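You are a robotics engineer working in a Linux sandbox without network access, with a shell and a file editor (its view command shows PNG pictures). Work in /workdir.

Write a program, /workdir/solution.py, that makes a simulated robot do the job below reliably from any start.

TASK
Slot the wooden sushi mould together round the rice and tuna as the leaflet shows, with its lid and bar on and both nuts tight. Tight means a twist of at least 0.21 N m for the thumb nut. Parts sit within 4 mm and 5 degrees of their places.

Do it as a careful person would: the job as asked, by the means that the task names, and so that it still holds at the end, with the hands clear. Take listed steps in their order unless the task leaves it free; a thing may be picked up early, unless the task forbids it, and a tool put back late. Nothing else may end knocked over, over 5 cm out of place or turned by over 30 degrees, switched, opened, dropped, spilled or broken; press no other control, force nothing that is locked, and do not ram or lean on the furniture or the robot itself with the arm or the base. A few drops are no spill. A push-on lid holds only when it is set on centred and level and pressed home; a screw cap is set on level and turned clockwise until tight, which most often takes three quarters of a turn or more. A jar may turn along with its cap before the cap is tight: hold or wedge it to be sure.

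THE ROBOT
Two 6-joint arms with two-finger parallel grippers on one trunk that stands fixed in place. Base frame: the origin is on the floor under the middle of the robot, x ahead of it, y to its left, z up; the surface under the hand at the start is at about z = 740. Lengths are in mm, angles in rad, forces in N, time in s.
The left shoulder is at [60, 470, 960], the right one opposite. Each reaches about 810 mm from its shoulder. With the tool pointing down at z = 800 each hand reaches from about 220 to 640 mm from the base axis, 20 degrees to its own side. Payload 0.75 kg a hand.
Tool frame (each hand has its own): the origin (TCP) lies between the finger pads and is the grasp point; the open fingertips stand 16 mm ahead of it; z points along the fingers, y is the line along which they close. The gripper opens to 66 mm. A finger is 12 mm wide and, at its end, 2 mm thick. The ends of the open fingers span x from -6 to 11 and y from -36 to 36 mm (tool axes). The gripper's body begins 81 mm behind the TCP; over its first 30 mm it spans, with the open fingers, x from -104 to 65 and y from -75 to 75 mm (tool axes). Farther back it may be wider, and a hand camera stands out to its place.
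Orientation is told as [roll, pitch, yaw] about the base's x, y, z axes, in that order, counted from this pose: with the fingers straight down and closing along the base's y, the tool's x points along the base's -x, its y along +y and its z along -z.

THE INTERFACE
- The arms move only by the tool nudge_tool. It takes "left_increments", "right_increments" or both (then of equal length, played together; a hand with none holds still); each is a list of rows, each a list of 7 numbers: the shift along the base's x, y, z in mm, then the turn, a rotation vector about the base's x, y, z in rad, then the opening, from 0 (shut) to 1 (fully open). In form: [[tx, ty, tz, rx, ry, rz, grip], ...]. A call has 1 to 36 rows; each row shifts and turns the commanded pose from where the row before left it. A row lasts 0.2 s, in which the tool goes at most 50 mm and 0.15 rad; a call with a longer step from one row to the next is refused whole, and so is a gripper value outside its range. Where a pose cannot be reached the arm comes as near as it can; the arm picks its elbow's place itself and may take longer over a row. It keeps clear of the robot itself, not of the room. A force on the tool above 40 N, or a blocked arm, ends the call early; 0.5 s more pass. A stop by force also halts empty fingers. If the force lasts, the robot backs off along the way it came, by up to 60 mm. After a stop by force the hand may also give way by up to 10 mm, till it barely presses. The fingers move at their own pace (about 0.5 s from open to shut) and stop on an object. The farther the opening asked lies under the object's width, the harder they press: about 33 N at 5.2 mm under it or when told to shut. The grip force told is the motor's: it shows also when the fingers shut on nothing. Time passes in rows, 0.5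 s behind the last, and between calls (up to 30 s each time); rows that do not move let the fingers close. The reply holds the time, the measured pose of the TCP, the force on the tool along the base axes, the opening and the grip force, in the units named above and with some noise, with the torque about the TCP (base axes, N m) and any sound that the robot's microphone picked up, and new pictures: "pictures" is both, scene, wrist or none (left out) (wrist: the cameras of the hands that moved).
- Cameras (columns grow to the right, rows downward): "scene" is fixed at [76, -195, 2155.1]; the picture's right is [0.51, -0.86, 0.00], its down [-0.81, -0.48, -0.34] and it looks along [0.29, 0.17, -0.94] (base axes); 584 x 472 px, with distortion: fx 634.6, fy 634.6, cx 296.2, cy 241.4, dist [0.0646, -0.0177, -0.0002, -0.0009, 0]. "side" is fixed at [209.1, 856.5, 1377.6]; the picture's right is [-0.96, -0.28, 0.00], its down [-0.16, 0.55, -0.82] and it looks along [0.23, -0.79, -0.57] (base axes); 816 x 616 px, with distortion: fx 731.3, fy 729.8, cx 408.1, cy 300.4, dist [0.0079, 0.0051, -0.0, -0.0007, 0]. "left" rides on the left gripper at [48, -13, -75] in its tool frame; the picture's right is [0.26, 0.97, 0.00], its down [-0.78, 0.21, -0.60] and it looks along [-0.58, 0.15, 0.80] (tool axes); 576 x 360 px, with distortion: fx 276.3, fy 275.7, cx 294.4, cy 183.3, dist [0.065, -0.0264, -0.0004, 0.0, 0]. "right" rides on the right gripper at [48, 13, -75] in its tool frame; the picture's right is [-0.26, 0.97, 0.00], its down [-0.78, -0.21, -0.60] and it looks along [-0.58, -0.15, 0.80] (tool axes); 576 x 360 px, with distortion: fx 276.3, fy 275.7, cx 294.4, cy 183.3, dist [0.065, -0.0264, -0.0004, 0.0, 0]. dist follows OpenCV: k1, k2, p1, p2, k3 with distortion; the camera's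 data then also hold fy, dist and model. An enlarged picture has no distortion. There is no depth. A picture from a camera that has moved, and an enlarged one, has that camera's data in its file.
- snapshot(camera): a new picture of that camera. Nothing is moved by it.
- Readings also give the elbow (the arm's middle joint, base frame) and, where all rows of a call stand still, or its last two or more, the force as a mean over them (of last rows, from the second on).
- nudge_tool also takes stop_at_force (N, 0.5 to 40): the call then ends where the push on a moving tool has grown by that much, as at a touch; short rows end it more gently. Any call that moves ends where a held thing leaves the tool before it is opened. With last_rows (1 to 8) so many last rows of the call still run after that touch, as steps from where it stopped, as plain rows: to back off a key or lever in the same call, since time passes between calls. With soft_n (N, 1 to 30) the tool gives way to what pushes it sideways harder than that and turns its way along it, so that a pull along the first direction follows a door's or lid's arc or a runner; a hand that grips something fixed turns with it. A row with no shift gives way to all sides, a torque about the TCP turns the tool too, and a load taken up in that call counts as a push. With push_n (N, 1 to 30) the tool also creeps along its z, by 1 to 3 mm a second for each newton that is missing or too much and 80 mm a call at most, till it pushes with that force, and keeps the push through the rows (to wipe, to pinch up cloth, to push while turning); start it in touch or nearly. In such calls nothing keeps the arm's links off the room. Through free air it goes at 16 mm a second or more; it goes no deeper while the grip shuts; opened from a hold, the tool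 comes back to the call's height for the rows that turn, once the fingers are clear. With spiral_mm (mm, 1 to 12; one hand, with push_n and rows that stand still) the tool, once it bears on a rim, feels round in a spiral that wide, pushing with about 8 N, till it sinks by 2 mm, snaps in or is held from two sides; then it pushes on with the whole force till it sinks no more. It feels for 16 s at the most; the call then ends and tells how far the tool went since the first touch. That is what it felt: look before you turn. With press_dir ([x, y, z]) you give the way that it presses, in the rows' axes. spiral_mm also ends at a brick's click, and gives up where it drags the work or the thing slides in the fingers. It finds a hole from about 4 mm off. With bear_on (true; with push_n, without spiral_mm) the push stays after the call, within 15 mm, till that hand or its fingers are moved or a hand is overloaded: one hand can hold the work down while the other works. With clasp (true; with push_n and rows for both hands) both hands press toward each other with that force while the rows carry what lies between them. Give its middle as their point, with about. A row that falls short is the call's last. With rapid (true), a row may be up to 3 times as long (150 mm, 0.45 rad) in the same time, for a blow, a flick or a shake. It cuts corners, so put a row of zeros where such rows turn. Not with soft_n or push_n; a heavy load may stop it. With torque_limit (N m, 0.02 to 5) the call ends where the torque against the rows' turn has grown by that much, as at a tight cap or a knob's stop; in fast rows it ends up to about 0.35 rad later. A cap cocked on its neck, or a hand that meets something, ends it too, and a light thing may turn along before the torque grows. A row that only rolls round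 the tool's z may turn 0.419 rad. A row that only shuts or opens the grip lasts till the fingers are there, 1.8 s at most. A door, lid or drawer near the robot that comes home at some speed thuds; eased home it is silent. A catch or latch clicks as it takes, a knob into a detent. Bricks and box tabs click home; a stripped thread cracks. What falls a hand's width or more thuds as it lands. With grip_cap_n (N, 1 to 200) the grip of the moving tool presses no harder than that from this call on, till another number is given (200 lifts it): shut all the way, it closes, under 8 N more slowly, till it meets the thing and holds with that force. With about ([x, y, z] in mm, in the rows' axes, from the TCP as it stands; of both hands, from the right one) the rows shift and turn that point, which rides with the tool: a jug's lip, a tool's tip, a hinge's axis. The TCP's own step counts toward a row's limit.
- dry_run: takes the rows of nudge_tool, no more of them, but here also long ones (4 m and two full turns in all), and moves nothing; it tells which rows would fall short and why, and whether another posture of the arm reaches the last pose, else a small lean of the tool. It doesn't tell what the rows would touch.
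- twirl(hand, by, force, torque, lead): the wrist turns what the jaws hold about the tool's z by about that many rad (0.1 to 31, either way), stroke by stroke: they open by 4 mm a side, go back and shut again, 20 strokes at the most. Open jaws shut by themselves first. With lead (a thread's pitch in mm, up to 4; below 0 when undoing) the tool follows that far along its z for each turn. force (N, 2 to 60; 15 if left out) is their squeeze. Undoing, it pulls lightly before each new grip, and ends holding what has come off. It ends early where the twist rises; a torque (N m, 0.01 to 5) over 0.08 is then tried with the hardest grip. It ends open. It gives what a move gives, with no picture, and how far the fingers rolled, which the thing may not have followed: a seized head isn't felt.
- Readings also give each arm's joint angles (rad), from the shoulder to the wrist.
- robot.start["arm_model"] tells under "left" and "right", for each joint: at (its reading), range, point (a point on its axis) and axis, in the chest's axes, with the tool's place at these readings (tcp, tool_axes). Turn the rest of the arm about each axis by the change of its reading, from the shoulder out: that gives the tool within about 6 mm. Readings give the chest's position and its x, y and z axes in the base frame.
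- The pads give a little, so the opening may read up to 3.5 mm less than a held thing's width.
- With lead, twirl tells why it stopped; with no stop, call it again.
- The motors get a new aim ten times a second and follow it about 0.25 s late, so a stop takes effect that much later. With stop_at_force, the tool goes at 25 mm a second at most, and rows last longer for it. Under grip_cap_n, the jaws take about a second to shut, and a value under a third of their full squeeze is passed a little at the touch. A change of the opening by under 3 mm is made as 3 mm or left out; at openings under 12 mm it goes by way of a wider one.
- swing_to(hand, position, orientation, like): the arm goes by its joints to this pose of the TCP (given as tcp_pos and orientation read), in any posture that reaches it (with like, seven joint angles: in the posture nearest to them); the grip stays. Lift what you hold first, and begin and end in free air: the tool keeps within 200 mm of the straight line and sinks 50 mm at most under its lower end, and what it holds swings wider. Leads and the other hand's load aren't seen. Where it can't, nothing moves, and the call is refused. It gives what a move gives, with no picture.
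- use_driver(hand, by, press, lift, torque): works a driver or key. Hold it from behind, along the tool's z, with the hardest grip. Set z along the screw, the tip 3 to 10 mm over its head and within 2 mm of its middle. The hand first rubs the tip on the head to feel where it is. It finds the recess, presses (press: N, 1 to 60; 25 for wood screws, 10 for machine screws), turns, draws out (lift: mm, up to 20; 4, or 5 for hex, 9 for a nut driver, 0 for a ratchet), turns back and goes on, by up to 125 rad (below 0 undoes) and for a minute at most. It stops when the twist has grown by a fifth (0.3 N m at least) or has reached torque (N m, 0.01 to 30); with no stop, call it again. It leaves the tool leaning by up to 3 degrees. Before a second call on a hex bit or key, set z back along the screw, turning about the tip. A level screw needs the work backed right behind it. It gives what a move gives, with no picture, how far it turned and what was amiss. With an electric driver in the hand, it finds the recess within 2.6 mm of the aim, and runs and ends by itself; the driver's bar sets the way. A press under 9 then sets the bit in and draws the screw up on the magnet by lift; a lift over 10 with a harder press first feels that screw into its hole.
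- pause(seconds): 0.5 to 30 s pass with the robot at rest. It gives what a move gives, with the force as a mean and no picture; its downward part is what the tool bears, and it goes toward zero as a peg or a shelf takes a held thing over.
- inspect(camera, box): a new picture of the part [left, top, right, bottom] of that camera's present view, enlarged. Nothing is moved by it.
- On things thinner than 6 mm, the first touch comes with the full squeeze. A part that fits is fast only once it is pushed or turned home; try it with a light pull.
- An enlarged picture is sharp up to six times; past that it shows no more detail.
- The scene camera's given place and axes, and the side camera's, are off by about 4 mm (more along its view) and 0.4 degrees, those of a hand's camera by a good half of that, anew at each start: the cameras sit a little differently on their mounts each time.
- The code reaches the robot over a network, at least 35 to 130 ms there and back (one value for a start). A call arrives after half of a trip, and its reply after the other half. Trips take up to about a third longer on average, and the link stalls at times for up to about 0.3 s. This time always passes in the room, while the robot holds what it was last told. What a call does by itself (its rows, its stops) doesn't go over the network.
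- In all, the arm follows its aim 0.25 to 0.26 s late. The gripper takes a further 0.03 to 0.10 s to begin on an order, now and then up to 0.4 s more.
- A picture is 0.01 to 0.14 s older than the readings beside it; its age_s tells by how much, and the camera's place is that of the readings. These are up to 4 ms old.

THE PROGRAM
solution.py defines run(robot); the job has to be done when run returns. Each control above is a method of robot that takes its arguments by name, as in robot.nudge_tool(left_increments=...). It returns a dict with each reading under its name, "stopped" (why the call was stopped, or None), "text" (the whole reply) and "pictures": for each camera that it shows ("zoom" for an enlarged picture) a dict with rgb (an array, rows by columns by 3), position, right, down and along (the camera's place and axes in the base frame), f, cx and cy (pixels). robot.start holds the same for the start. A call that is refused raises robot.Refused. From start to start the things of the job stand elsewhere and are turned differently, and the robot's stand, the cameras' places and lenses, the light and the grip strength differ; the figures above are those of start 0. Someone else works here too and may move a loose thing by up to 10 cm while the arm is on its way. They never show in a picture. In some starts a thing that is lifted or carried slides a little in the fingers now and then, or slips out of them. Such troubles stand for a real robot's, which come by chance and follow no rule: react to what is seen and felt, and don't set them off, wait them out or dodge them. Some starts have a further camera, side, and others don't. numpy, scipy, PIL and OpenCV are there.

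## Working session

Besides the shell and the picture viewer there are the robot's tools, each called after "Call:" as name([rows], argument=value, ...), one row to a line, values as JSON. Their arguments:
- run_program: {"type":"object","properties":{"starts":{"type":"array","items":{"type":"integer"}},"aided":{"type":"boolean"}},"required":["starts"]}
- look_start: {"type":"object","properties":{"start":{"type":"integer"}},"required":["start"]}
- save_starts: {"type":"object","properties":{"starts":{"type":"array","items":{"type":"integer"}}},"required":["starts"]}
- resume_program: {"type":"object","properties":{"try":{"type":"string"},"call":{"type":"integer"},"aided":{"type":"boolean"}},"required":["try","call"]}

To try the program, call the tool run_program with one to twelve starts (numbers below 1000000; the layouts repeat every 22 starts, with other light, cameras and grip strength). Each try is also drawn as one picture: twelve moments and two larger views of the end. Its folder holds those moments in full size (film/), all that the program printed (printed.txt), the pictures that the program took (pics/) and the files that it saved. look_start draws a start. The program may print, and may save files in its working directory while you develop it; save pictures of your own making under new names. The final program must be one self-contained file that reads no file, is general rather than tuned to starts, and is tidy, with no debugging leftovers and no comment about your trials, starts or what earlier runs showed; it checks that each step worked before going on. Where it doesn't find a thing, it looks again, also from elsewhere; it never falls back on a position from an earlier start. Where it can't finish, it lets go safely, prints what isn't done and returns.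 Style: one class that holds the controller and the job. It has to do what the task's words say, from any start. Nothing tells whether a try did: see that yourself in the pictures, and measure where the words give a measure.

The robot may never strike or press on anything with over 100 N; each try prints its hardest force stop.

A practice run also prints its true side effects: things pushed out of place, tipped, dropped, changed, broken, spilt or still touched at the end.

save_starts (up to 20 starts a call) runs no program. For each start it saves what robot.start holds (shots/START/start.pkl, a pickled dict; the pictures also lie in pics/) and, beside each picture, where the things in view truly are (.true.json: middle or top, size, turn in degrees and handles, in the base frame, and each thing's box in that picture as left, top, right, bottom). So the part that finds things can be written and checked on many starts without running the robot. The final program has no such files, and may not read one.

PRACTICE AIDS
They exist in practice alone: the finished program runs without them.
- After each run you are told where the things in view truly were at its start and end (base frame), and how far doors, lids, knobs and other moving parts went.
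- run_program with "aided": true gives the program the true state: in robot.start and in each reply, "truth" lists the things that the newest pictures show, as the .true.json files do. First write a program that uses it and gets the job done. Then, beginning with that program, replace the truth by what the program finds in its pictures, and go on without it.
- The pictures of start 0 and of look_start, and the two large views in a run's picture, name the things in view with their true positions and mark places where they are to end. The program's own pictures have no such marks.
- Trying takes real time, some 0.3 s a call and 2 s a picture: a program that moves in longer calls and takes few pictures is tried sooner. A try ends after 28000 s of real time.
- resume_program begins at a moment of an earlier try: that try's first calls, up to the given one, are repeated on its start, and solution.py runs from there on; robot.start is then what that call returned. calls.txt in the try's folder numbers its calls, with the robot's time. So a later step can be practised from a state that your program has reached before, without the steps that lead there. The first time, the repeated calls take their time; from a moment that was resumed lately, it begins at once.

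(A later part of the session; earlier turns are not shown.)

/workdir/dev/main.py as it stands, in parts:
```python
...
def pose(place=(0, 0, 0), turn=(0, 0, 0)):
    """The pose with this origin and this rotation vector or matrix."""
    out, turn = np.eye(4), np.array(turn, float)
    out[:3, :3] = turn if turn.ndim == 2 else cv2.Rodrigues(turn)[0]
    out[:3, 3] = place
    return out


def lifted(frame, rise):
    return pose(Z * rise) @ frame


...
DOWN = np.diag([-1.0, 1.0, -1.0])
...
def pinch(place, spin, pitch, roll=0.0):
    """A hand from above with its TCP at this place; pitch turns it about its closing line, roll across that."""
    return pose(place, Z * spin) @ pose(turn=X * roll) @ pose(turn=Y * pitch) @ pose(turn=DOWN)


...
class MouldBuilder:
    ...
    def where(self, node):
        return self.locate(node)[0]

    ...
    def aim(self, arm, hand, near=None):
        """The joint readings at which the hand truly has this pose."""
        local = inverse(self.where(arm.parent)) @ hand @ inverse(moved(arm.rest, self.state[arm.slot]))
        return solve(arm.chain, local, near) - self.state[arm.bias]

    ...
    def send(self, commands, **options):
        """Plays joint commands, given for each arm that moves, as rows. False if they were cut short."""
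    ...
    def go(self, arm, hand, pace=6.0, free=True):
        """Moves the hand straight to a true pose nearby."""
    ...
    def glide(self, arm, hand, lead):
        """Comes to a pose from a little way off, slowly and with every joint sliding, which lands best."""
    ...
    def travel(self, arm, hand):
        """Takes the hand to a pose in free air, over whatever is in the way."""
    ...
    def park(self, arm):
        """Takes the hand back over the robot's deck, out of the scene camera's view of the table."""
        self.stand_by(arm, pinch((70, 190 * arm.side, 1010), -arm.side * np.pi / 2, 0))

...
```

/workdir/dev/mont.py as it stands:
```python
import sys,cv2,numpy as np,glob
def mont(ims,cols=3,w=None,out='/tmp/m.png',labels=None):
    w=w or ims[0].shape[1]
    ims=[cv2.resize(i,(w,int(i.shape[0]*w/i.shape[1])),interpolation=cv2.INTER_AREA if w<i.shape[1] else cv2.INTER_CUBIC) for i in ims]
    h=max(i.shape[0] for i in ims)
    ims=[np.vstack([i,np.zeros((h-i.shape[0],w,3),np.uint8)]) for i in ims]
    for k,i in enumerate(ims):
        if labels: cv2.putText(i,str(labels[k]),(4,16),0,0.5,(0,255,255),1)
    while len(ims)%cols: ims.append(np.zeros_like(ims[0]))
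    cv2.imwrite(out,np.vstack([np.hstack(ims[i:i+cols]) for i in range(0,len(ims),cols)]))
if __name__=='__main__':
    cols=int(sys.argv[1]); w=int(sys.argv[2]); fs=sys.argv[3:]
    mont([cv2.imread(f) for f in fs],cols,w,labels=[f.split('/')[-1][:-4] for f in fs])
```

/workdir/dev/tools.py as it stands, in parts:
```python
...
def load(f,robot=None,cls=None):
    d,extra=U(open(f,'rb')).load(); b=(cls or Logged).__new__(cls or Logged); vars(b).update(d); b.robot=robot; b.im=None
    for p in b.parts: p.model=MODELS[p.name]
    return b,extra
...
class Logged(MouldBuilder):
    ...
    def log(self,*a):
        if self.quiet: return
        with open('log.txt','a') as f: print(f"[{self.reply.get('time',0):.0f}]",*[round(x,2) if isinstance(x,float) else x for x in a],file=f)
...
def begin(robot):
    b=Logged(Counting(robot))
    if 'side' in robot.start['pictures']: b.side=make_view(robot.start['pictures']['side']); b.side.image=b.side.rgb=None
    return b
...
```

View /tmp/m.png

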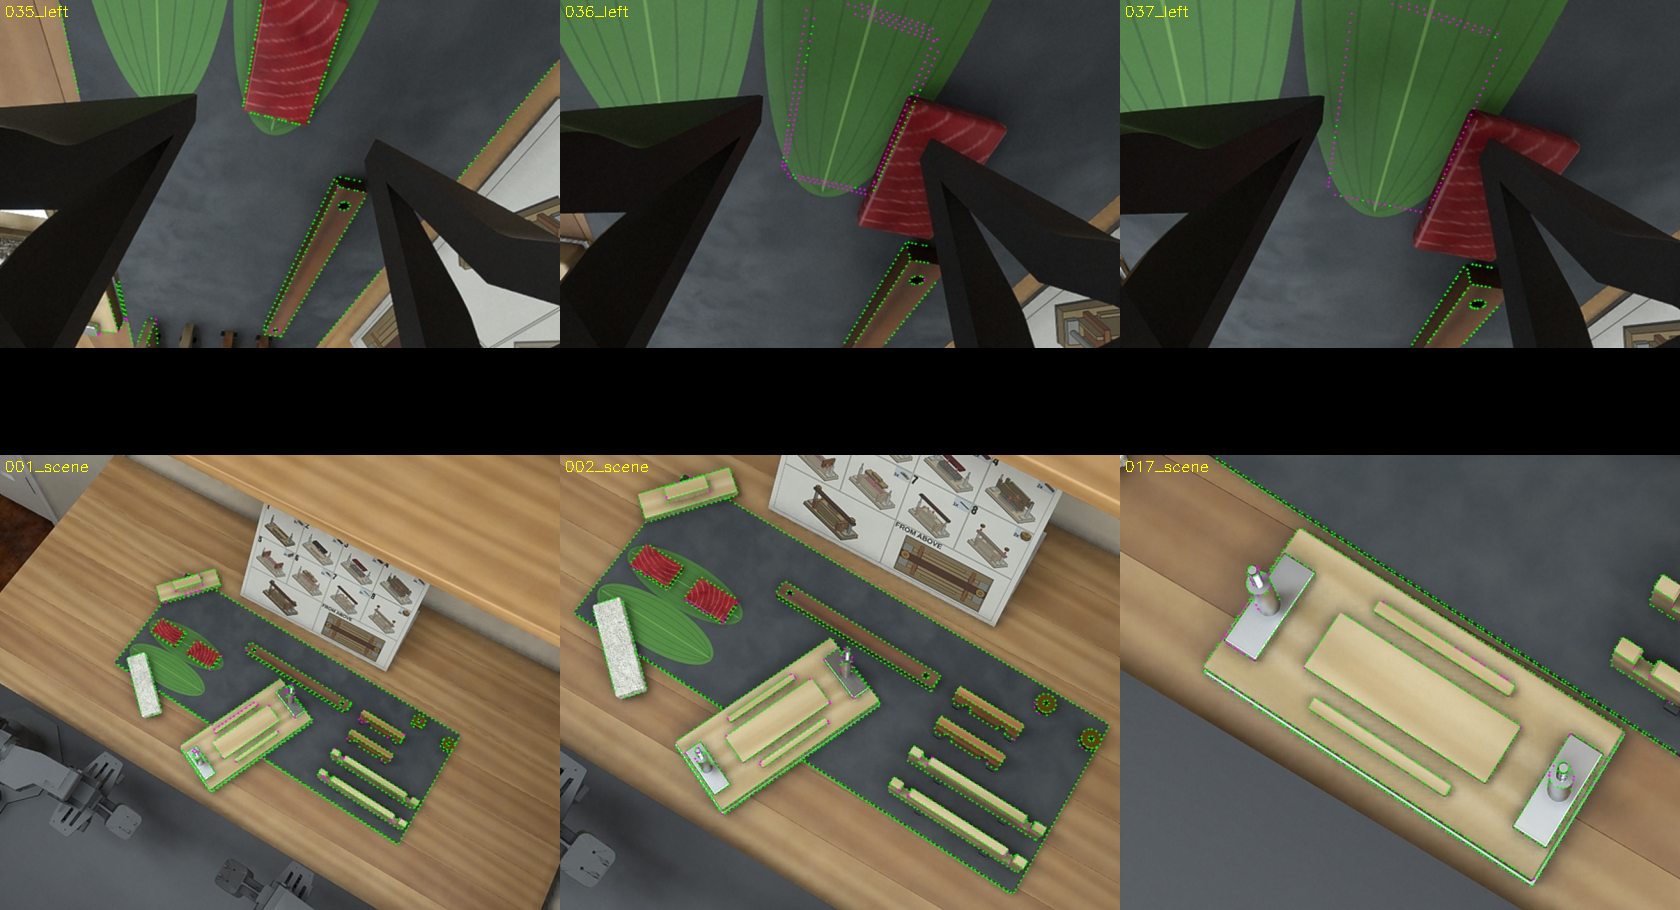

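```bash
cd /workdir/runs; echo S5; sed -n '/MARK seat4/,$p' 015_start5/log.txt | grep -v "travel\|File\|~~\|\^^" | cut -c1-170 | head -50; echo S11;  sed -n '/MARK seat2/,$p' 015_start11/log.txt | grep -v "travel\|File\|~~\|\^^\|pic" | cut -c1-170 | head -40
```

```text
S5
[437] MARK seat4 call 259
[437] PLAN end wall right cost 0.5 direct [17.3  0.  57.6] pitch 0.3 roll 0
[449]     pic 107 right bas64/129 end83/90 nut60/40 boa80/100 | end82/74 | end78/74 |
[455]     pic 108 right bas50/50 end79/50 nut62/23 nut58/16 boa81/70 | end79/83 | end82/83 |
[458]     pic 109 right end75/79 end82/44 nut65/19 nut59/22 boa85/57 |
[458]   close_in [ 1.7 -1.7 -0. ] [-0.1  0.3  0.1]
[462]     pic 110 right end73/77 end84/44 nut58/21 nut56/20 boa82/56 |
[462]   close_in [ 0.2 -1.7  0.3] [-0.2  0.1  0.2]
[466]     pic 111 right end69/93 end74/43 nut56/20 nut69/24 boa85/55 |
[466]   close_in [ 0.5 -0.2 -0.2] [ 0.2 -0.3  0. ]
[468]     pic 112 right end79/46 nut58/27 boa88/36 | end79/51 | end75/51 |
[468]   hold 10.8 [-16.7  -0.1 -57.2   0.5  16.6  -0.2]
[470]     pic 113 right bas60/69 end79/59 nut59/30 boa85/71 | end74/50 | end73/50 |
[470]   hold 10.8 [-16.6  -0.1 -57.3   0.4  16.5  -0.1]
[470]   spot [380.3 -56.9 748.9] 1.96
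[474]   SHIFTED end wall [ 1.5 -0.1 -2.6 -0.2 -1.3 -0.1]
[474]     pic 114 right bas62/149 tun72/33 tun27/24 lon82/61 boa90/49 | bas61/149 tun75/33 lon69/61 boa90/49 | end77/51 | end80/52 |
[474]   hold 10.8 [-16.   -0.1 -60.    0.3  17.2  -0.3]
[474]     pic 115 left bas61/408 tun60/29 tun65/48 lon60/124 lon62/182 end71/97 boa86/48 |
[478]   SHIFTED end wall [ 1.4 -0.7 -1.8 -0.4 -1.   0.5]
[478]     pic 116 right bas66/152 lon78/45 boa81/40 | end87/47 | end85/48 |
[478]   hold 10.8 [-18.1  -0.3 -59.8  -0.7  20.8  -0. ]
[478]     pic 117 left bas64/408 tun57/29 tun72/48 lon64/124 lon62/184 end72/95 boa78/45 |
[478]   align 0 [0.5 1.3 0.9] [1.7 1.2 2.6]
[480]   lower -2 lag -0.5 [0.2 2.7 0.6] [-4.6, -5.3, 2.8]
[480]     pic 118 right bas68/151 lon43/29 boa90/35 | bas68/151 boa83/35 | end82/47 | end82/47 |
[480]   hold 10.8 [-16.3  -0.  -61.3  -0.3  19.3  -0.4]
[480]     pic 119 left bas63/408 tun68/29 tun68/48 lon60/124 lon64/184 end74/96 boa80/45 |
[480]   down True [0.5 1.9 1.5]
[486]     pic 120 right bas63/236 tun45/34 tun46/33 lon65/27 lon72/67 end79/84 bar80/32 boa85/73 |
[486]     pic 121 left bas65/410 tun64/29 tun70/48 lon62/124 lon61/184 end77/121 boa79/53 |
[486]   RELEASED end wall [-1.   2.  -1.3 -0.2 -0.1  0.2]
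[486] PLAN end wall right cost 0.5 direct [17.3  0.  57.6] pitch 0.3 roll 0
[489]     pic 122 right bas66/229 tun61/29 tun49/42 lon78/77 lon69/93 bar83/32 boa80/72 | end84/76 | end77/76 |
[495]     pic 123 right bas72/157 tun45/15 lon50/54 boa82/57 | end76/85 | end72/85 |
[498]     pic 124 right bas61/147 lon53/24 end73/78 boa84/52 |
[498]   close_in [ 0.7 -1.4 -0.5] [-0.1  0.1  0.2]
[502]     pic 125 right bas63/144 lon76/22 end64/96 boa84/49 |
[502]   close_in [-0.2 -0.2  0.1] [0.2 0.  0.2]
[504]     pic 126 right bas64/148 lon78/23 boa82/35 | end69/49 | end72/49 |
[504]   hold 10.8 [-18.   -0.2 -56.3   0.5  16.7  -0.2]
[506]     pic 127 right bas67/150 tun72/31 tun26/22 lon82/61 boa83/46 | bas69/150 tun79/31 lon78/61 boa84/46 | end75/62 | end72/62 |
[506]   hold 10.8 [-17.8  -0.2 -56.1   0.5  16.3  -0.2]
[506]   spot [380.3 -56.9 748.9] 0.38
[508]     pic 128 right bas68/145 tun70/37 tun26/26 lon62/19 lon82/61 boa84/49 | bas67/145 tun82/37 lon68/19 lon81/61 boa87/49 | end76/59 | end81/59 |
[508]   hold 10.8 [-17.7  -0.2 -56.1   0.5  16.2  -0.2]
[508]     pic 129 left bas65/411 tun58/29 tun69/48 lon59/125 lon62/185 end71/92 boa86/41 |
[512]     pic 130 right bas69/150 lon60/31 boa81/39 | end73/53 | end72/53 |
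[512]   hold 10.8 [-19.   -0.3 -55.    0.3  17.5  -0.1]
[512]     pic 131 left bas65/408 tun69/29 tun68/48 lon58/125 lon60/185 end75/92 boa87/45 |
S11
[303] MARK seat2 call 180
[303] PLAN long wall right cost 0.0 direct [ 3.8  0.  58.7] pitch 0.0 roll 0
[332]   close_in [0.9 0.  0.6] [ 0.1  0.1 -0.1]
[335]   hold 11.1 [ -3.9   0.2 -58.2   0.2  -0.3   0.1]
[337]   hold 11.1 [ -3.9   0.2 -58.2   0.2  -0.3   0.1]
[345]   hold 11.1 [ -3.9   0.1 -58.2   0.1  -0.3   0. ]
[350]   hold 11.1 [ -2.8   0.1 -58.4   0.1  -0.3   0.1]
[350]   align 0 [1.  2.  2.2] [1.8 0.4 2.5]
[360]   hold 11.1 [ -2.4   0.2 -58.7   0.2  -0.3  -0.1]
[360]   align 2 [0.6 0.6 0.7] [0.4 1.6 1.6]
[364]   hold 11.1 [ -2.2   0.2 -58.    0.3  -0.3  -0.2]
[364]   align 3 [0.3 0.4 0.8] [0.9 1.1 0.5]
[366]   lower 4 lag 0.4 [0.1 1.8 0.4] [-0.8, -1.1, 3.5]
[368]   lower -3 lag 0.9 [1.3 1.  1.4] [-2.8, -2.4, 8.4]
[368]   hold 11.1 [ -2.    0.2 -57.9   0.3  -0.6  -0.2]
[368]   down True [0.5 0.4 1.1]
[374]   RELEASED long wall [-0.3  0.3  0.1  0.4  0.1 -0. ]
[374] MARK seat3 call 219
[374] PLAN long wall right cost 0.0 direct [ 3.8  0.  58.7] pitch 0.0 roll 0
[391]   SHIFTED long wall [-1.9  0.4  0.3  0.9 -1.1  0.2]
[394]   close_in [ 1.7 -0.  -0.6] [-0.1  0.2 -0.1]
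[398]   close_in [0.9 0.3 1.1] [-0.   0.1  0.3]
[401]   hold 11.1 [ -4.9   0.2 -55.6   0.3  -0.4   0. ]
[403]   hold 11.1 [ -4.9   0.2 -55.4   0.3  -0.4  -0. ]
[403] Traceback (most recent call last):
    for i,seat in enumerate(SEATS[:9]): install(b,seat); b.mark(f'seat{i}')
    b.set_down(arm,s or b.free_spot(arm,seat))
    raise Setback(f'there is no room to put the {part.name} down')
main.Setback: there is no room to put the long wall down
```

```bash
cd /workdir/runs; tail -22 015_start5/log.txt | grep -v "travel\|File\|~~\|\^^" | cut -c1-150 | head -9; cd 015_start5/fit; python ../../../dev/mont.py 3 600 112* 113* 114* 116* 118* 119* $(ls | tail -4 | head -3)
```

```text
[523]     pic 136 right bas68/237 tun81/26 tun47/44 lon75/78 lon73/104 bar83/32 boa80/72 | end86/78 | end84/78 |
[529]     pic 137 right bas66/165 tun49/26 tun62/22 lon81/57 boa83/62 | end77/82 | end73/82 |
[532]     pic 138 right bas64/150 lon81/31 end65/90 boa80/53 |
[532]   close_in [ 0.1 -0.7 -0.6] [ 0.5 -0.4 -0. ]
[535]     pic 139 right bas64/145 lon81/30 boa80/40 | end80/48 | end65/48 |
[535]   hold 10.8 [-17.3  -0.3 -58.    0.5  16.7  -0.2]
[537] STOP time: 537.2 / left_tcp_pos: [402.1, 183.6, 996.6] / left_orientation: [-0.019, -0.619, -2.173] / left_contact_force: [-0.8, -0.5, 0.3] / le
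[537] Traceback (most recent call last):
    for i,seat in enumerate(SEATS[:9]): install(b,seat); b.mark(f'seat{i}')
```

View /tmp/m.png

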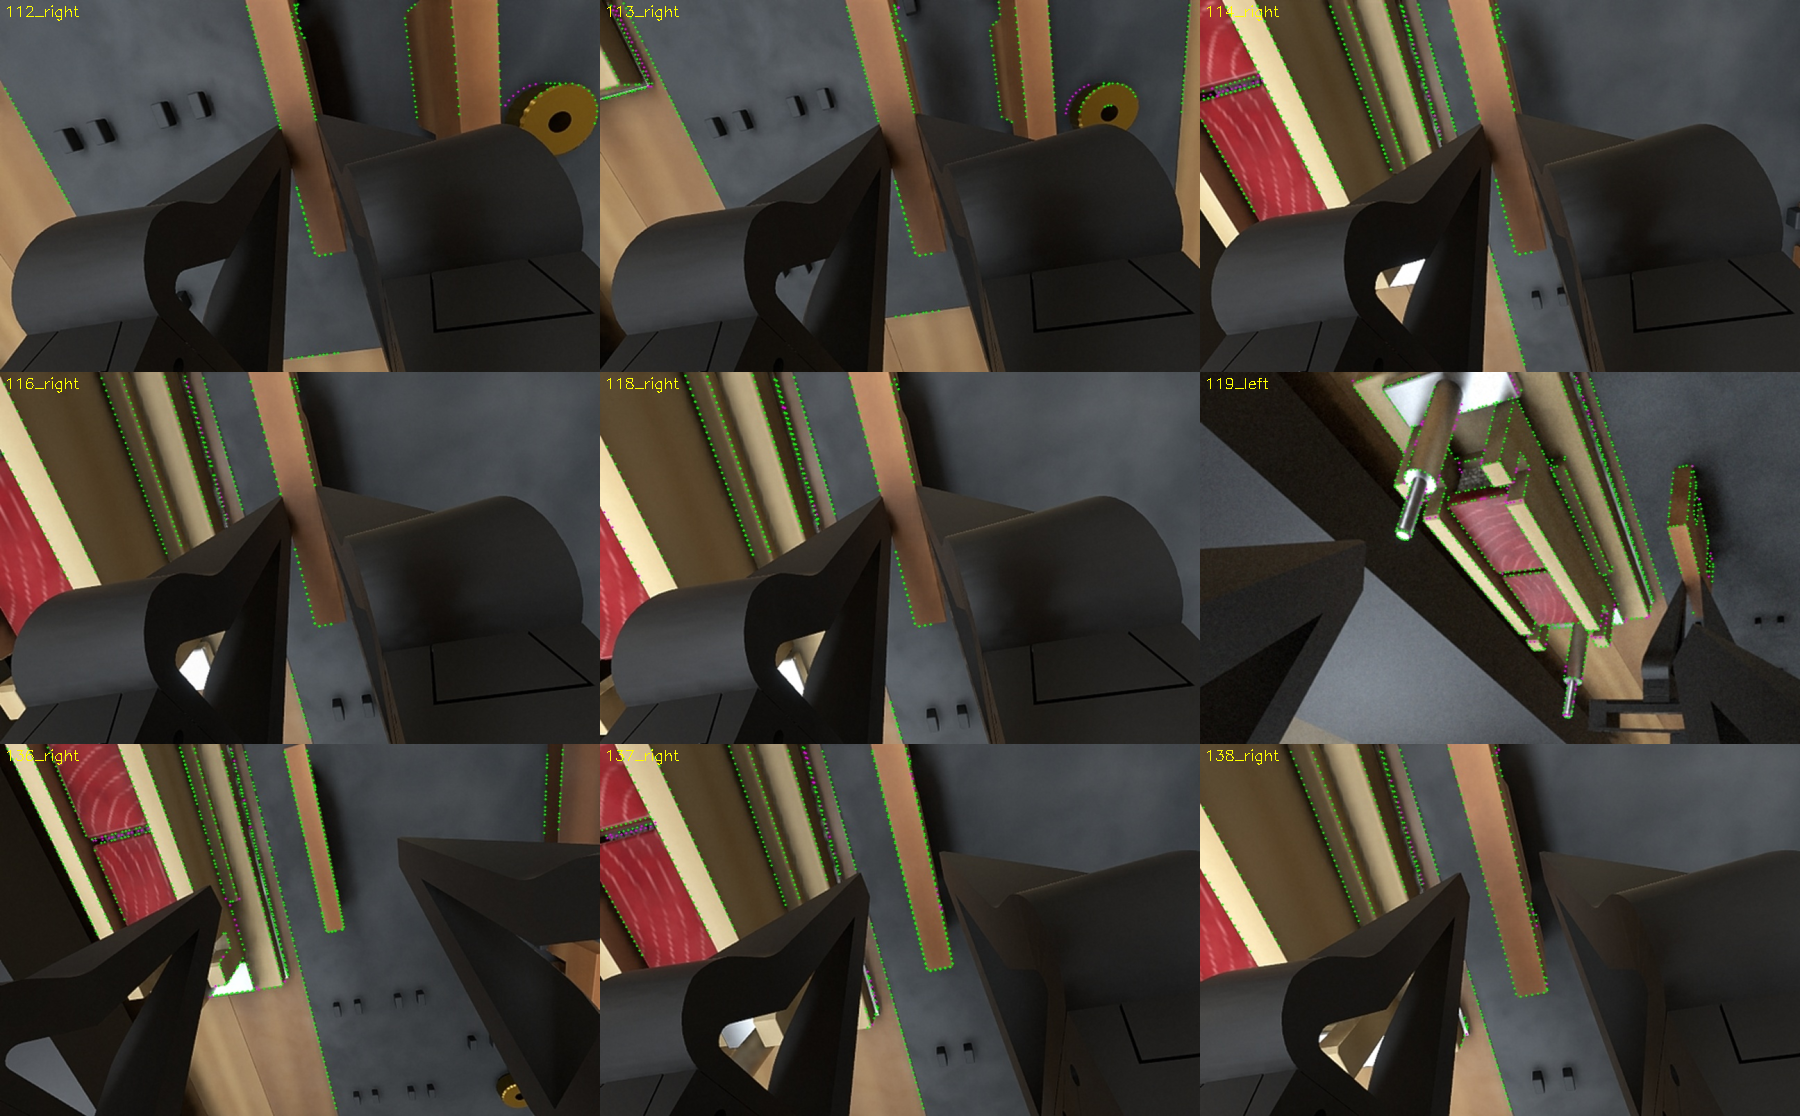

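```bash
cd /workdir/runs; grep -o "right_gripper_force.*" 015_start5/log.txt | cut -c1-300; tail -3 015_start5/calls.txt; echo S7; sed -n '/MARK seat3/,$p' 015_start7/log.txt | grep -v "travel\|File\|~~\|\^^\|pic\|hold" | cut -c1-130 | head -42; echo S11; sed -n '/MARK slid/,/MARK seat2/p' 015_start11/log.txt | grep "SHIFT\|RELEA\|down\|lower\|PLAN"; ls 015_start7/side 015_start11/side
```

```text
332 534.8 s nudge_tool
333 534.9 s inspect
334 537.2 s nudge_tool
S7
[375] MARK seat3 call 214
[375] PLAN long wall right cost 0.0 direct [ 3.8  0.  58.7] pitch 0.0 roll 0
[396]   close_in [ 0.1 -1.8  1. ] [ 0.1 -0.3  0.2]
[399]   close_in [-2.2  0.5  1.4] [0.3 0.4 0.1]
[403]   close_in [-0.9  0.7  0. ] [0. 0. 0.]
[417]   align 0 [2.5 2.6 2. ] [2.9 2.4 1.4]
[427]   align 2 [0.6 0.9 0.6] [1.8 1.7 0.7]
[432]   align 3 [0.3 0.5 0.2] [0.4 0.3 0.2]
[434]   lower 4 lag 0.5 [0.1 0.7 0.7] [1.2, 1.5, 3.2]
[436]   lower -3 lag 0.2 [0.9 0.4 0.2] [-0.9, -1.1, 6.0]
[436]   SHIFTED long wall [ 3.3  0.2  2.2  0.1  1.4 -0.3]
[436]   down True [0.4 0.5 2. ]
[441]   RELEASED long wall [ 0.3 -0.1 -0.6 -0.5 -0.3  0.1]
[441] MARK seat4 call 255
[441] PLAN end wall right cost 0.5 direct [17.3  0.  57.6] pitch 0.3 roll 0
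[456]   close_in [-1.6 -1.   1.3] [-0.1  0.1  0.2]
[460]   close_in [-1.8  1.5 -1.1] [0.2 0.  0.1]
[464]   close_in [-0.6 -0.9  0.1] [ 0.2 -0.   0.1]
[484]   align 0 [3.2 3.3 3.3] [4.  4.  3.4]
[488]   align 1 [0.4 0.6 0.4] [0.9 1.2 1.1]
[496]   SHIFTED end wall [ 1.   0.1 -2.6  0.1 -0.3  0.3]
[496]   align 3 [1.6 0.6 1.5] [3.1 3.8 8.5]
[500]   SHIFTED end wall [ 4.3 -1.8 -3.3 -1.1 -3.4  1.4]
[500]   align 4 [0.8 0.3 0.5] [2.8 2.2 2.3]
[504]   SHIFTED end wall [ 1.  -0.  -0.7 -0.2  0.1  0.2]
[504]   align 5 [1.2 0.2 0.5] [0.9 0.3 0.6]
[507]   lower 42 lag 2.4 [0.3 0.9 2.5] [-1.1, -2.9, 4.4]
[509]   lower 31 lag 3.7 [1.5 1.5 4. ] [0.9, 1.8, 7.0]
[511]   lower 19 lag 4.2 [2.7 2.  4.6] [0.6, 1.0, 9.0]
[513]   lower 8 lag 3.5 [1.7 0.1 3.6] [0.4, -0.2, 6.5]
[515]   lower -4 lag 1.0 [1.9 0.9 1.2] [-1.0, -0.6, 10.9]
[515]   down True [1.4 0.6 3.1]
[521]   RELEASED end wall [-0.2 -0.   2.1  0.6  1.5 -0.1]
[521] MARK seat5 call 305
[521] PLAN end wall right cost 2.5 direct [19.3  0.  56.6] pitch 0.45 roll 0
[532]   SHIFTED end wall [-0.  -1.   0.1 -0.8  0.   0.3]
[542]   close_in [-0.4 -1.1 -0.5] [ 0.   0.  -0.1]
[547]   SHIFTED end wall [-0.9  0.9  0.5  1.   1.4 -0.4]
[562]   align 0 [2.7 2.1 5.5] [2.5 1.1 4.6]
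[566]   align 1 [0.3 0.6 3.5] [0.4 1.2 4.1]
[570]   SHIFTED end wall [ 3.1 -0.5 -2.2 -0.4 -3.1  0.7]
[570]   align 2 [0.5 0.1 0.4] [1.1 2.6 5.1]
S11
[138] PLAN rice left cost 0.1 direct [ 1.4  0.  25.5] pitch 0.15 roll 0
[166]   SHIFTED rice [ 1.4  1.1 -1.7 -0.2 -1.1  0.2]
[186]   SHIFTED rice [-2.5  0.2 -1.2  0.   2.9  0.2]
[196]   lower -1 lag 0.5 [1.2 1.1 0.8] [0.5, -0.5, 1.9]
[196]   down True [1.2 1.3 0.2]
[201]   RELEASED rice [ 1.7 -1.2  0.8  0.4 -0.5 -0.1]
[201] PLAN tuna left cost 0.0 direct [ 3.8  0.  18.2] pitch 0.0 roll 0
[228]   SHIFTED tuna [ 0.   0.7 -4.1  0.4  1.3  0.1]
[239]   SHIFTED tuna [ 2.   0.1 -0.4  0.  -4.5 -0.1]
[248]   lower -1 lag 1.0 [0.7 1.  1.1] [-2.2, 6.2, 1.7]
[248]   SHIFTED tuna [-0.8  0.1 -0.7  0.  -2.1  0.1]
[248]   down True [1.1 0.9 1.6]
[253]   RELEASED tuna [ 0.2  0.9  0.1 -0.7 -0.1  0.1]
[253] PLAN tuna left cost 0.4 direct [-8.3  0.  17.1] pitch 0.3 roll 0
[277]   SHIFTED tuna [-1.1 -0.5 -1.9 -0.1  1.4 -0.2]
[292]   SHIFTED tuna [ 0.5  0.  -1.1  0.1  1.3 -0.2]
[296]   SHIFTED tuna [ 0.3 -0.1 -0.8 -0.1  0.9 -0. ]
[298]   lower -1 lag -0.7 [0.8 0.2 0.8] [-3.8, 5.8, 4.0]
[298]   SHIFTED tuna [-0.1 -0.   0.5 -0.   2.8  0.1]
[298]   down True [1.4 0.4 1.3]
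[303]   RELEASED tuna [-0.6  0.1  0.3  0.6  0.9  0.1]
015_start11/side:
0196.jpg
0248.jpg
0298.jpg
0368.jpg

015_start7/side:
0194.jpg
0242.jpg
0297.jpg
0369.jpg
0436.jpg
0515.jpg
0583.jpg
0610.jpg
0649.jpg
0681.jpg
```

```bash
cd /workdir/runs; python ../dev/mont.py 3 600 015_start7/side/{0436,0515,0583}.jpg 015_start11/side/{0196,0298,0368}.jpg $(ls 015_start7/fit/*left.jpg | tail -22 | sed -n '1p;4p;6p')
```

```text
(no output)
```

View /tmp/m.png

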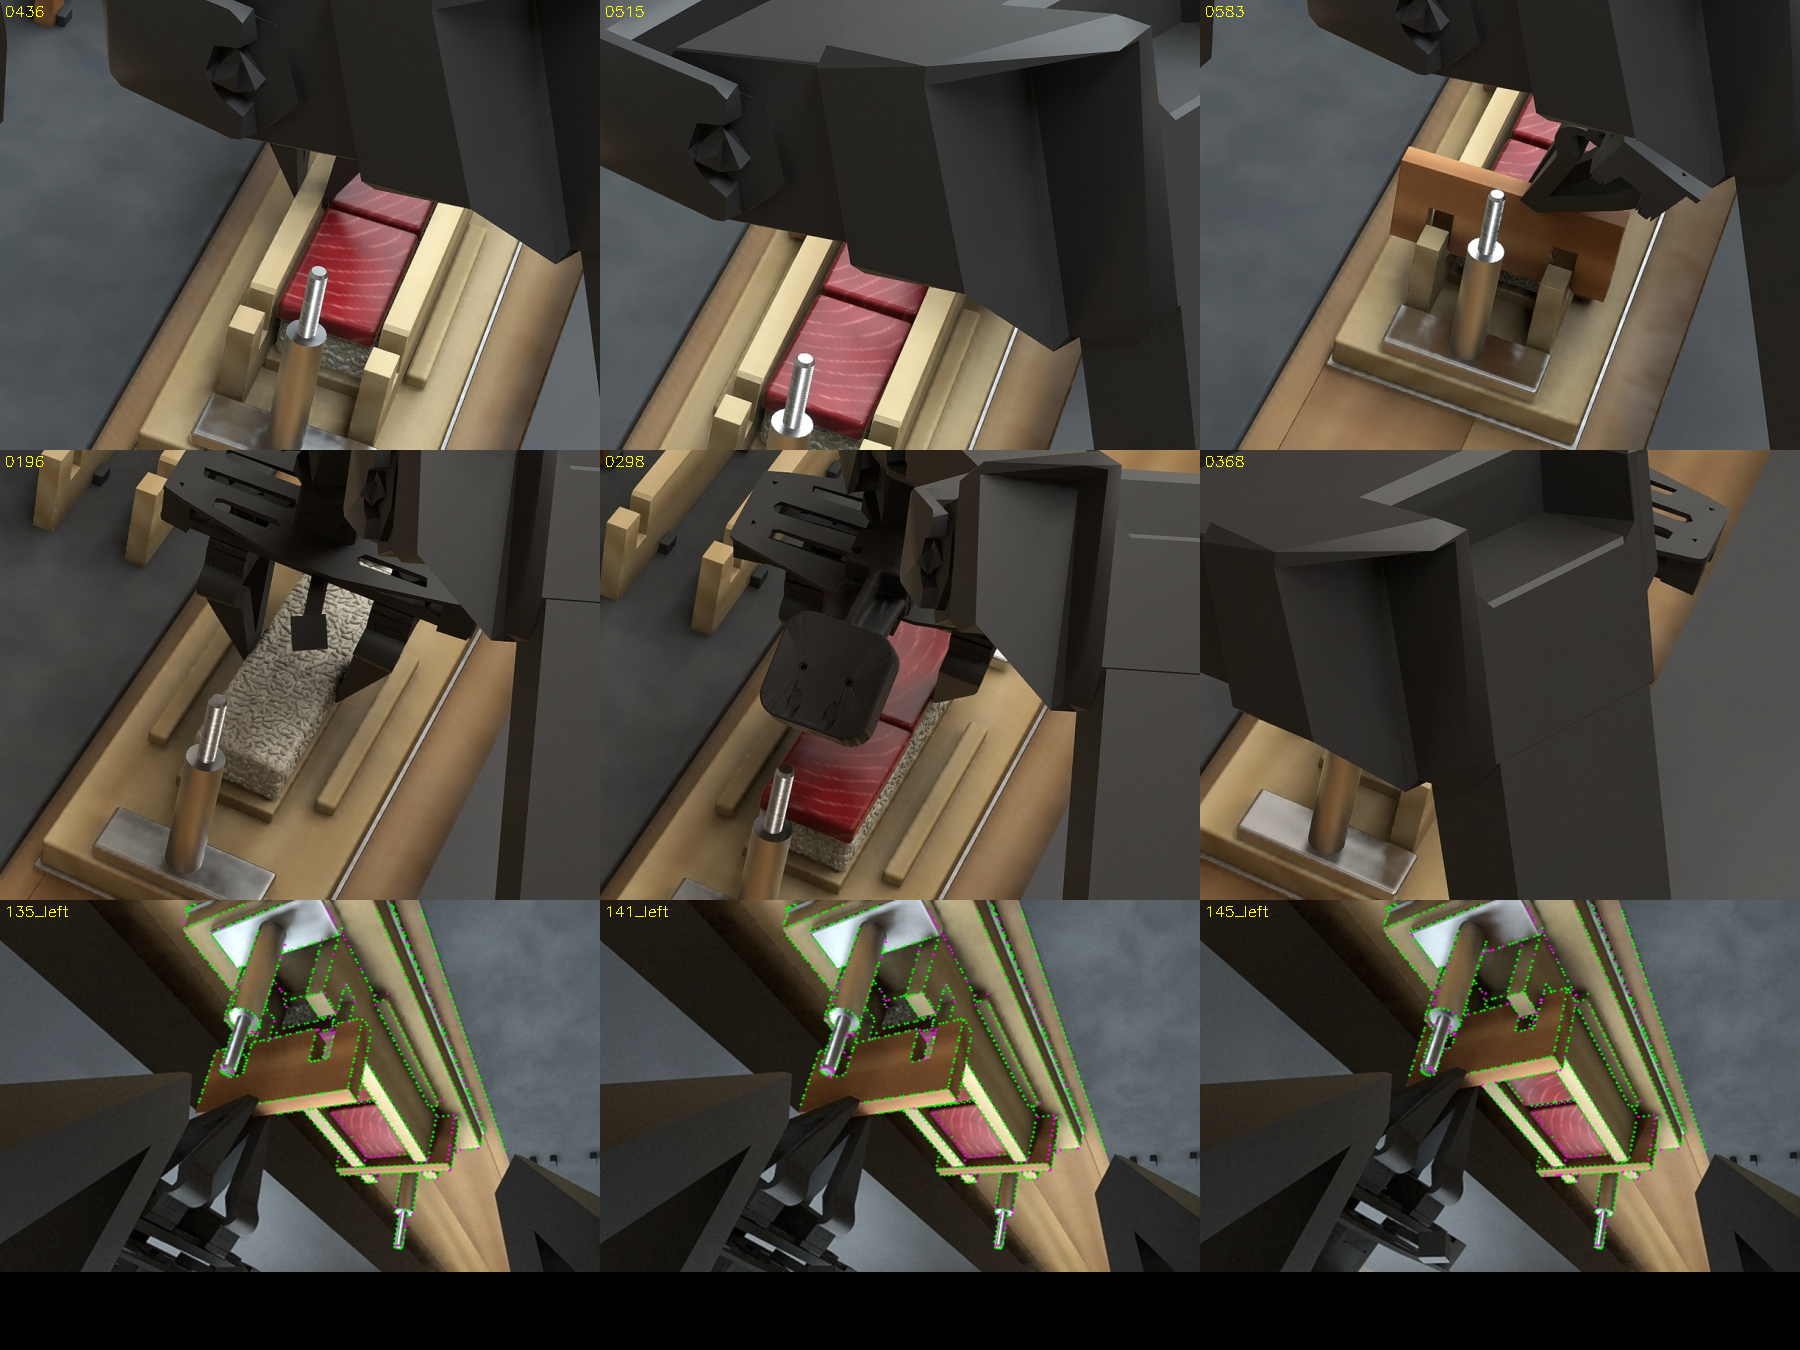

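```bash
cd /workdir/dev; python - <<'E'
from tools import *
def crop(run,n,box):
    b,e=load(f'/workdir/runs/{run}/look/{n:03d}.pkl'); im=e[1]['rgb'][:,:,::-1]; x0,y0,x1,y1=box
    im=np.clip((im[y0:y1,x0:x1]/255.)**.7*255,0,255).astype(np.uint8)
    return cv2.resize(im,(600,int(600*(y1-y0)/(x1-x0))),interpolation=cv2.INTER_CUBIC)
ims=[crop('015_start5',112,(426,20,576,170)),crop('015_start5',112,(220,0,400,270)),crop('015_start7',135,(170,60,400,290)),crop('015_start7',145,(170,60,400,290))]
s=cv2.imread('/workdir/runs/015_start7/side/0583.jpg'); ims.append(s[150:480,220:620]); s=cv2.imread('/workdir/runs/015_start7/side/0436.jpg'); ims.append(s[280:610,250:650])
mont(ims,3,600)
E
```

```text
(no output)
```

View /tmp/m.png

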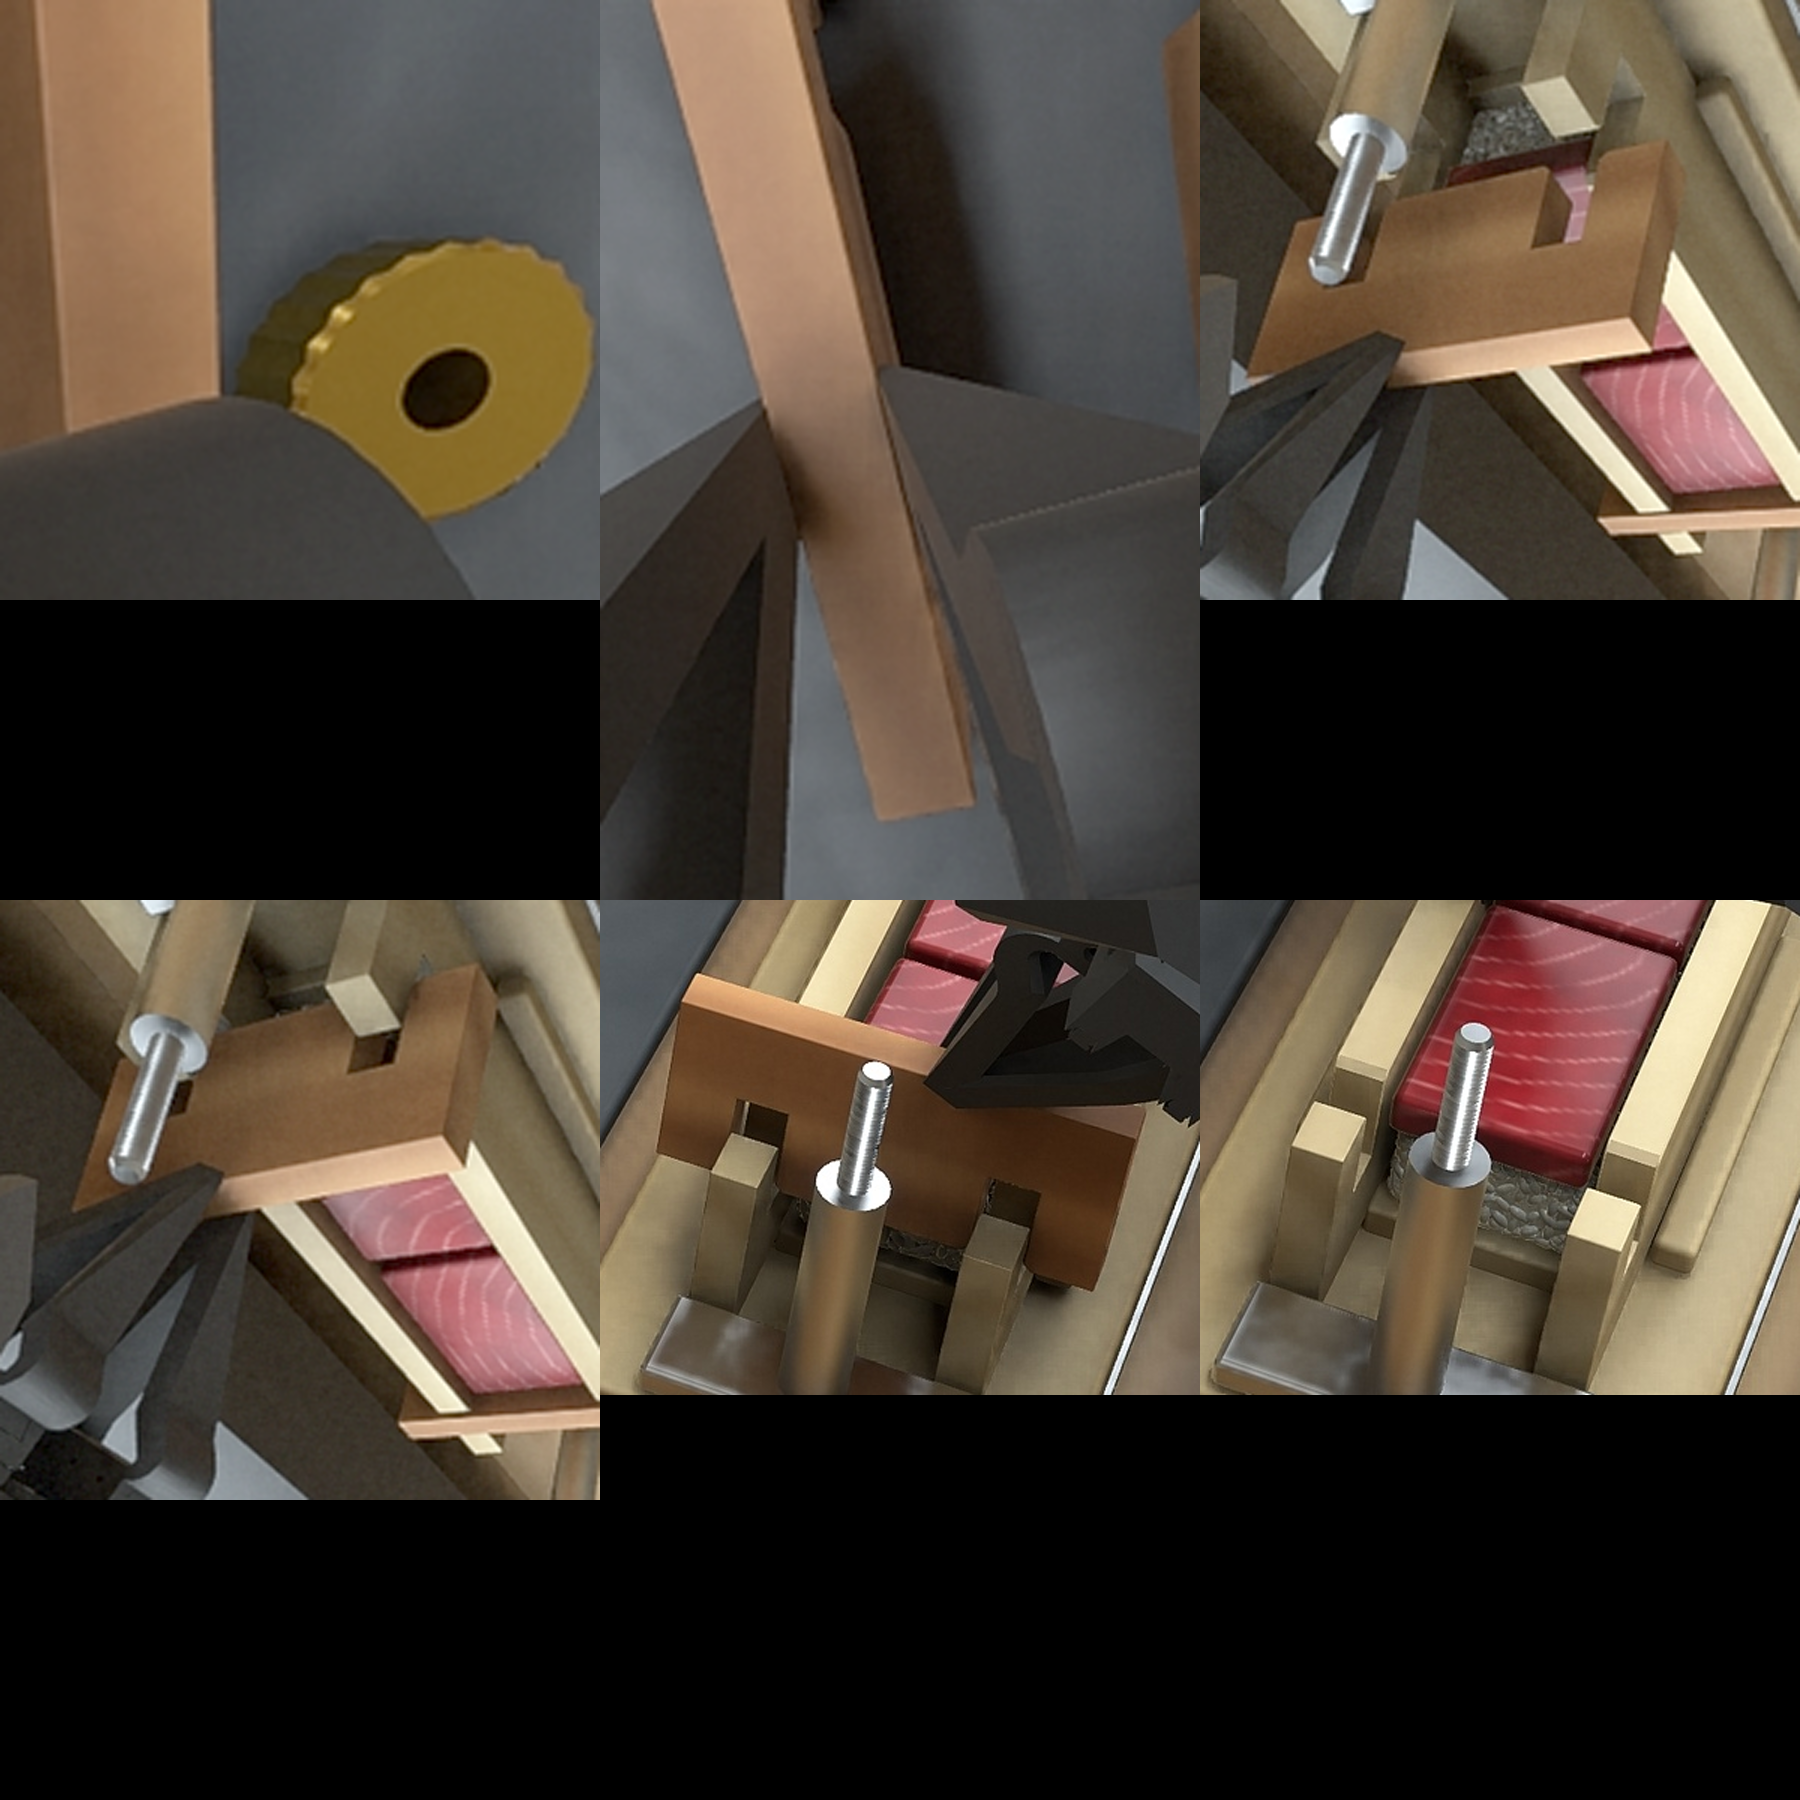

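```bash
cd /workdir/runs; sed -n '/^\[570\]   align 2/,$p' 015_start7/log.txt | grep -v "travel\|File\|~~\|\^^\|pic" | cut -c1-130 | head -44; grep -c . 015_start7/log.txt
```

```text
[570]   align 2 [0.5 0.1 0.4] [1.1 2.6 5.1]
[574]   hold 11.1 [-20.2   0.4 -58.4   0.6  28.3  -0.1]
[574]   align 3 [0.4 0.4 1.7] [1.4 0.6 1.7]
[579]   SHIFTED end wall [-0.6  0.2  1.3  0.1  1.2  0.3]
[579]   hold 11.1 [-19.4   0.2 -58.1   0.5  26.7  -0. ]
[579]   align 4 [0.4 0.1 0.7] [0.6 0.9 1. ]
[581]   lower 42 lag 4.1 [3.1 0.6 4.4] [-1.9, -9.2, 3.0]
[583]   lower 31 lag 5.8 [3.3 0.8 6. ] [2.2, 3.8, 5.7]
[583]   hold 11.1 [-19.9   0.3 -58.5   0.3  27.6  -0.2]
[583]   down False [ 2.3  0.5 35.6]
[589]   SHIFTED end wall [-0.6  0.1  0.5  0.2  1.5  0.3]
[589]   hold 11.1 [-18.9   0.3 -58.9   0.3  25.5  -0. ]
[589]   align 0 [0.4 0.5 0.8] [0.8 0.9 1.6]
[597]   hold 11.1 [-20.1   0.3 -58.4   0.2  27.5  -0.1]
[597]   align 2 [0.4 0.3 1.1] [1.1 1.4 0.8]
[601]   SHIFTED end wall [-1.7  0.3  1.8  0.1  3.1  0.1]
[601]   hold 11.1 [-18.8   0.2 -57.9   0.4  24.5  -0.1]
[601]   align 3 [0.6 0.4 1.6] [0.3 0.4 1.8]
[604]   lower 42 lag -2.3 [0.2 0.6 2.4] [-0.3, 1.0, 4.5]
[606]   lower 31 lag 1.4 [0.5 0.3 1.6] [-1.3, 0.0, 4.9]
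[608]   lower 19 lag 3.9 [2.2 0.5 4.4] [-3.4, -12.0, 5.4]
[610]   lower 8 lag 7.6 [3.6 4.5 7.7] [-4.3, -9.9, 12.2]
[610]   SHIFTED end wall [-4.6  1.1  6.   1.   6.3 -0.3]
[610]   hold 11.2 [-18.5   0.1 -54.3   1.4  18.5  -0.3]
[610]   down False [ 1.2  7.1 30.7]
[617]   hold 11.1 [-17.8   0.2 -54.5   1.2  18.1  -0.4]
[617]   align 0 [3.5 0.3 4.1] [2.8 1.8 6.8]
[625]   hold 11.1 [-18.2   0.3 -55.2   1.1  20.9  -0.2]
[625]   align 2 [0.4 0.3 1.5] [0.6 2.4 1.3]
[629]   hold 11.1 [-18.6   0.4 -55.3   1.   21.6  -0.2]
[629]   align 3 [1.  1.1 2.2] [1.5 2.4 3.4]
[633]   hold 11.1 [-18.3   0.4 -55.4   1.   22.1  -0.2]
[633]   align 4 [1.  0.3 0.3] [0.3 1.4 1. ]
[636]   hold 11.1 [-18.5   0.4 -55.4   1.1  22.8  -0.2]
[636]   align 5 [0.8 0.4 1.3] [0.2 1.4 0.8]
[640]   hold 11.1 [-18.4   0.4 -55.7   1.   22.7  -0.2]
[640]   align 6 [0.6 0.2 0.9] [0.4 1.  1.4]
[643]   lower 42 lag 2.6 [0.5 0.2 2.7] [0.0, 2.7, 3.5]
[645]   lower 31 lag 1.1 [1.  0.8 1.3] [-1.9, -7.7, 2.5]
[647]   lower 19 lag 4.3 [1.8 0.5 4.6] [0.6, 2.5, 4.7]
[649]   lower 8 lag 11.0 [ 3.1  3.1 11.6] [-3.1, -2.3, 12.8]
[649]   SHIFTED end wall [-3.2  0.2  2.4  0.1  4.4  0.2]
[649]   hold 11.1 [-18.1   0.3 -55.1   1.   19.2   0.1]
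[649]   down False [ 2.1  5.2 26. ]
458
```

```bash
cd /workdir/dev; cat > exp3.py <<'E'
from tools import *
def run(robot):
    b=begin(robot); out=[]
    b.park(b.left); arm=b.right
    for name,H in (('far',pinch((276,66,872),0,0)@pose(turn=Z*0)),('near',pinch((276,-110,872),0,0))):
        if name=='far': H=pose((276,66,872))@pose(turn=Y*-0.45)@pose(turn=DOWN)
        b.travel(arm,lifted(H,40)); q0=b.aim(arm,H)
        # friction bands: approach the same joint target from both sides
        for rep in range(2):
            for sg in (1,-1):
                way=sg*np.array([1,1,-1,1,1,1]); 
                b.send({arm:[q0+arm.trim-way*0.05]*3}); b.send({arm:list(np.linspace(q0+arm.trim-way*.05,q0+arm.trim,12))})
                b.log(name,'band',sg,(arm.command-arm.angles)*way*1e3)
        for variant in ('old','cmd','cmd','one'):
            for k in range(3): b.glide(arm,H,25*Z)
            e=lambda dz:(b.where(arm)[:3,3]-lifted(H,dz)[:3,3])
            b.log(name,variant,'hover',e(0),arm.way); last=q0
            for dz in ((-12,-24,-36,-48) if variant!='one' else (-48,)):
                q=b.aim(arm,lifted(H,dz))
                if variant=='old': b.go(arm,lifted(H,dz),pace=2,free=False)
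                else: b.send({arm:list(arm.command+np.linspace(0,1,7 if variant=='cmd' else 20)[1:,None]*(q-last))})
                b.log('   ',dz,e(dz),(arm.angles-q)*1e3,'dq',(q-last)*1e3); last=q
E
echo "import sys; sys.path.insert(0,'/workdir/dev')
from exp3 import run" > ../solution.py
```

```text
(no output)
```

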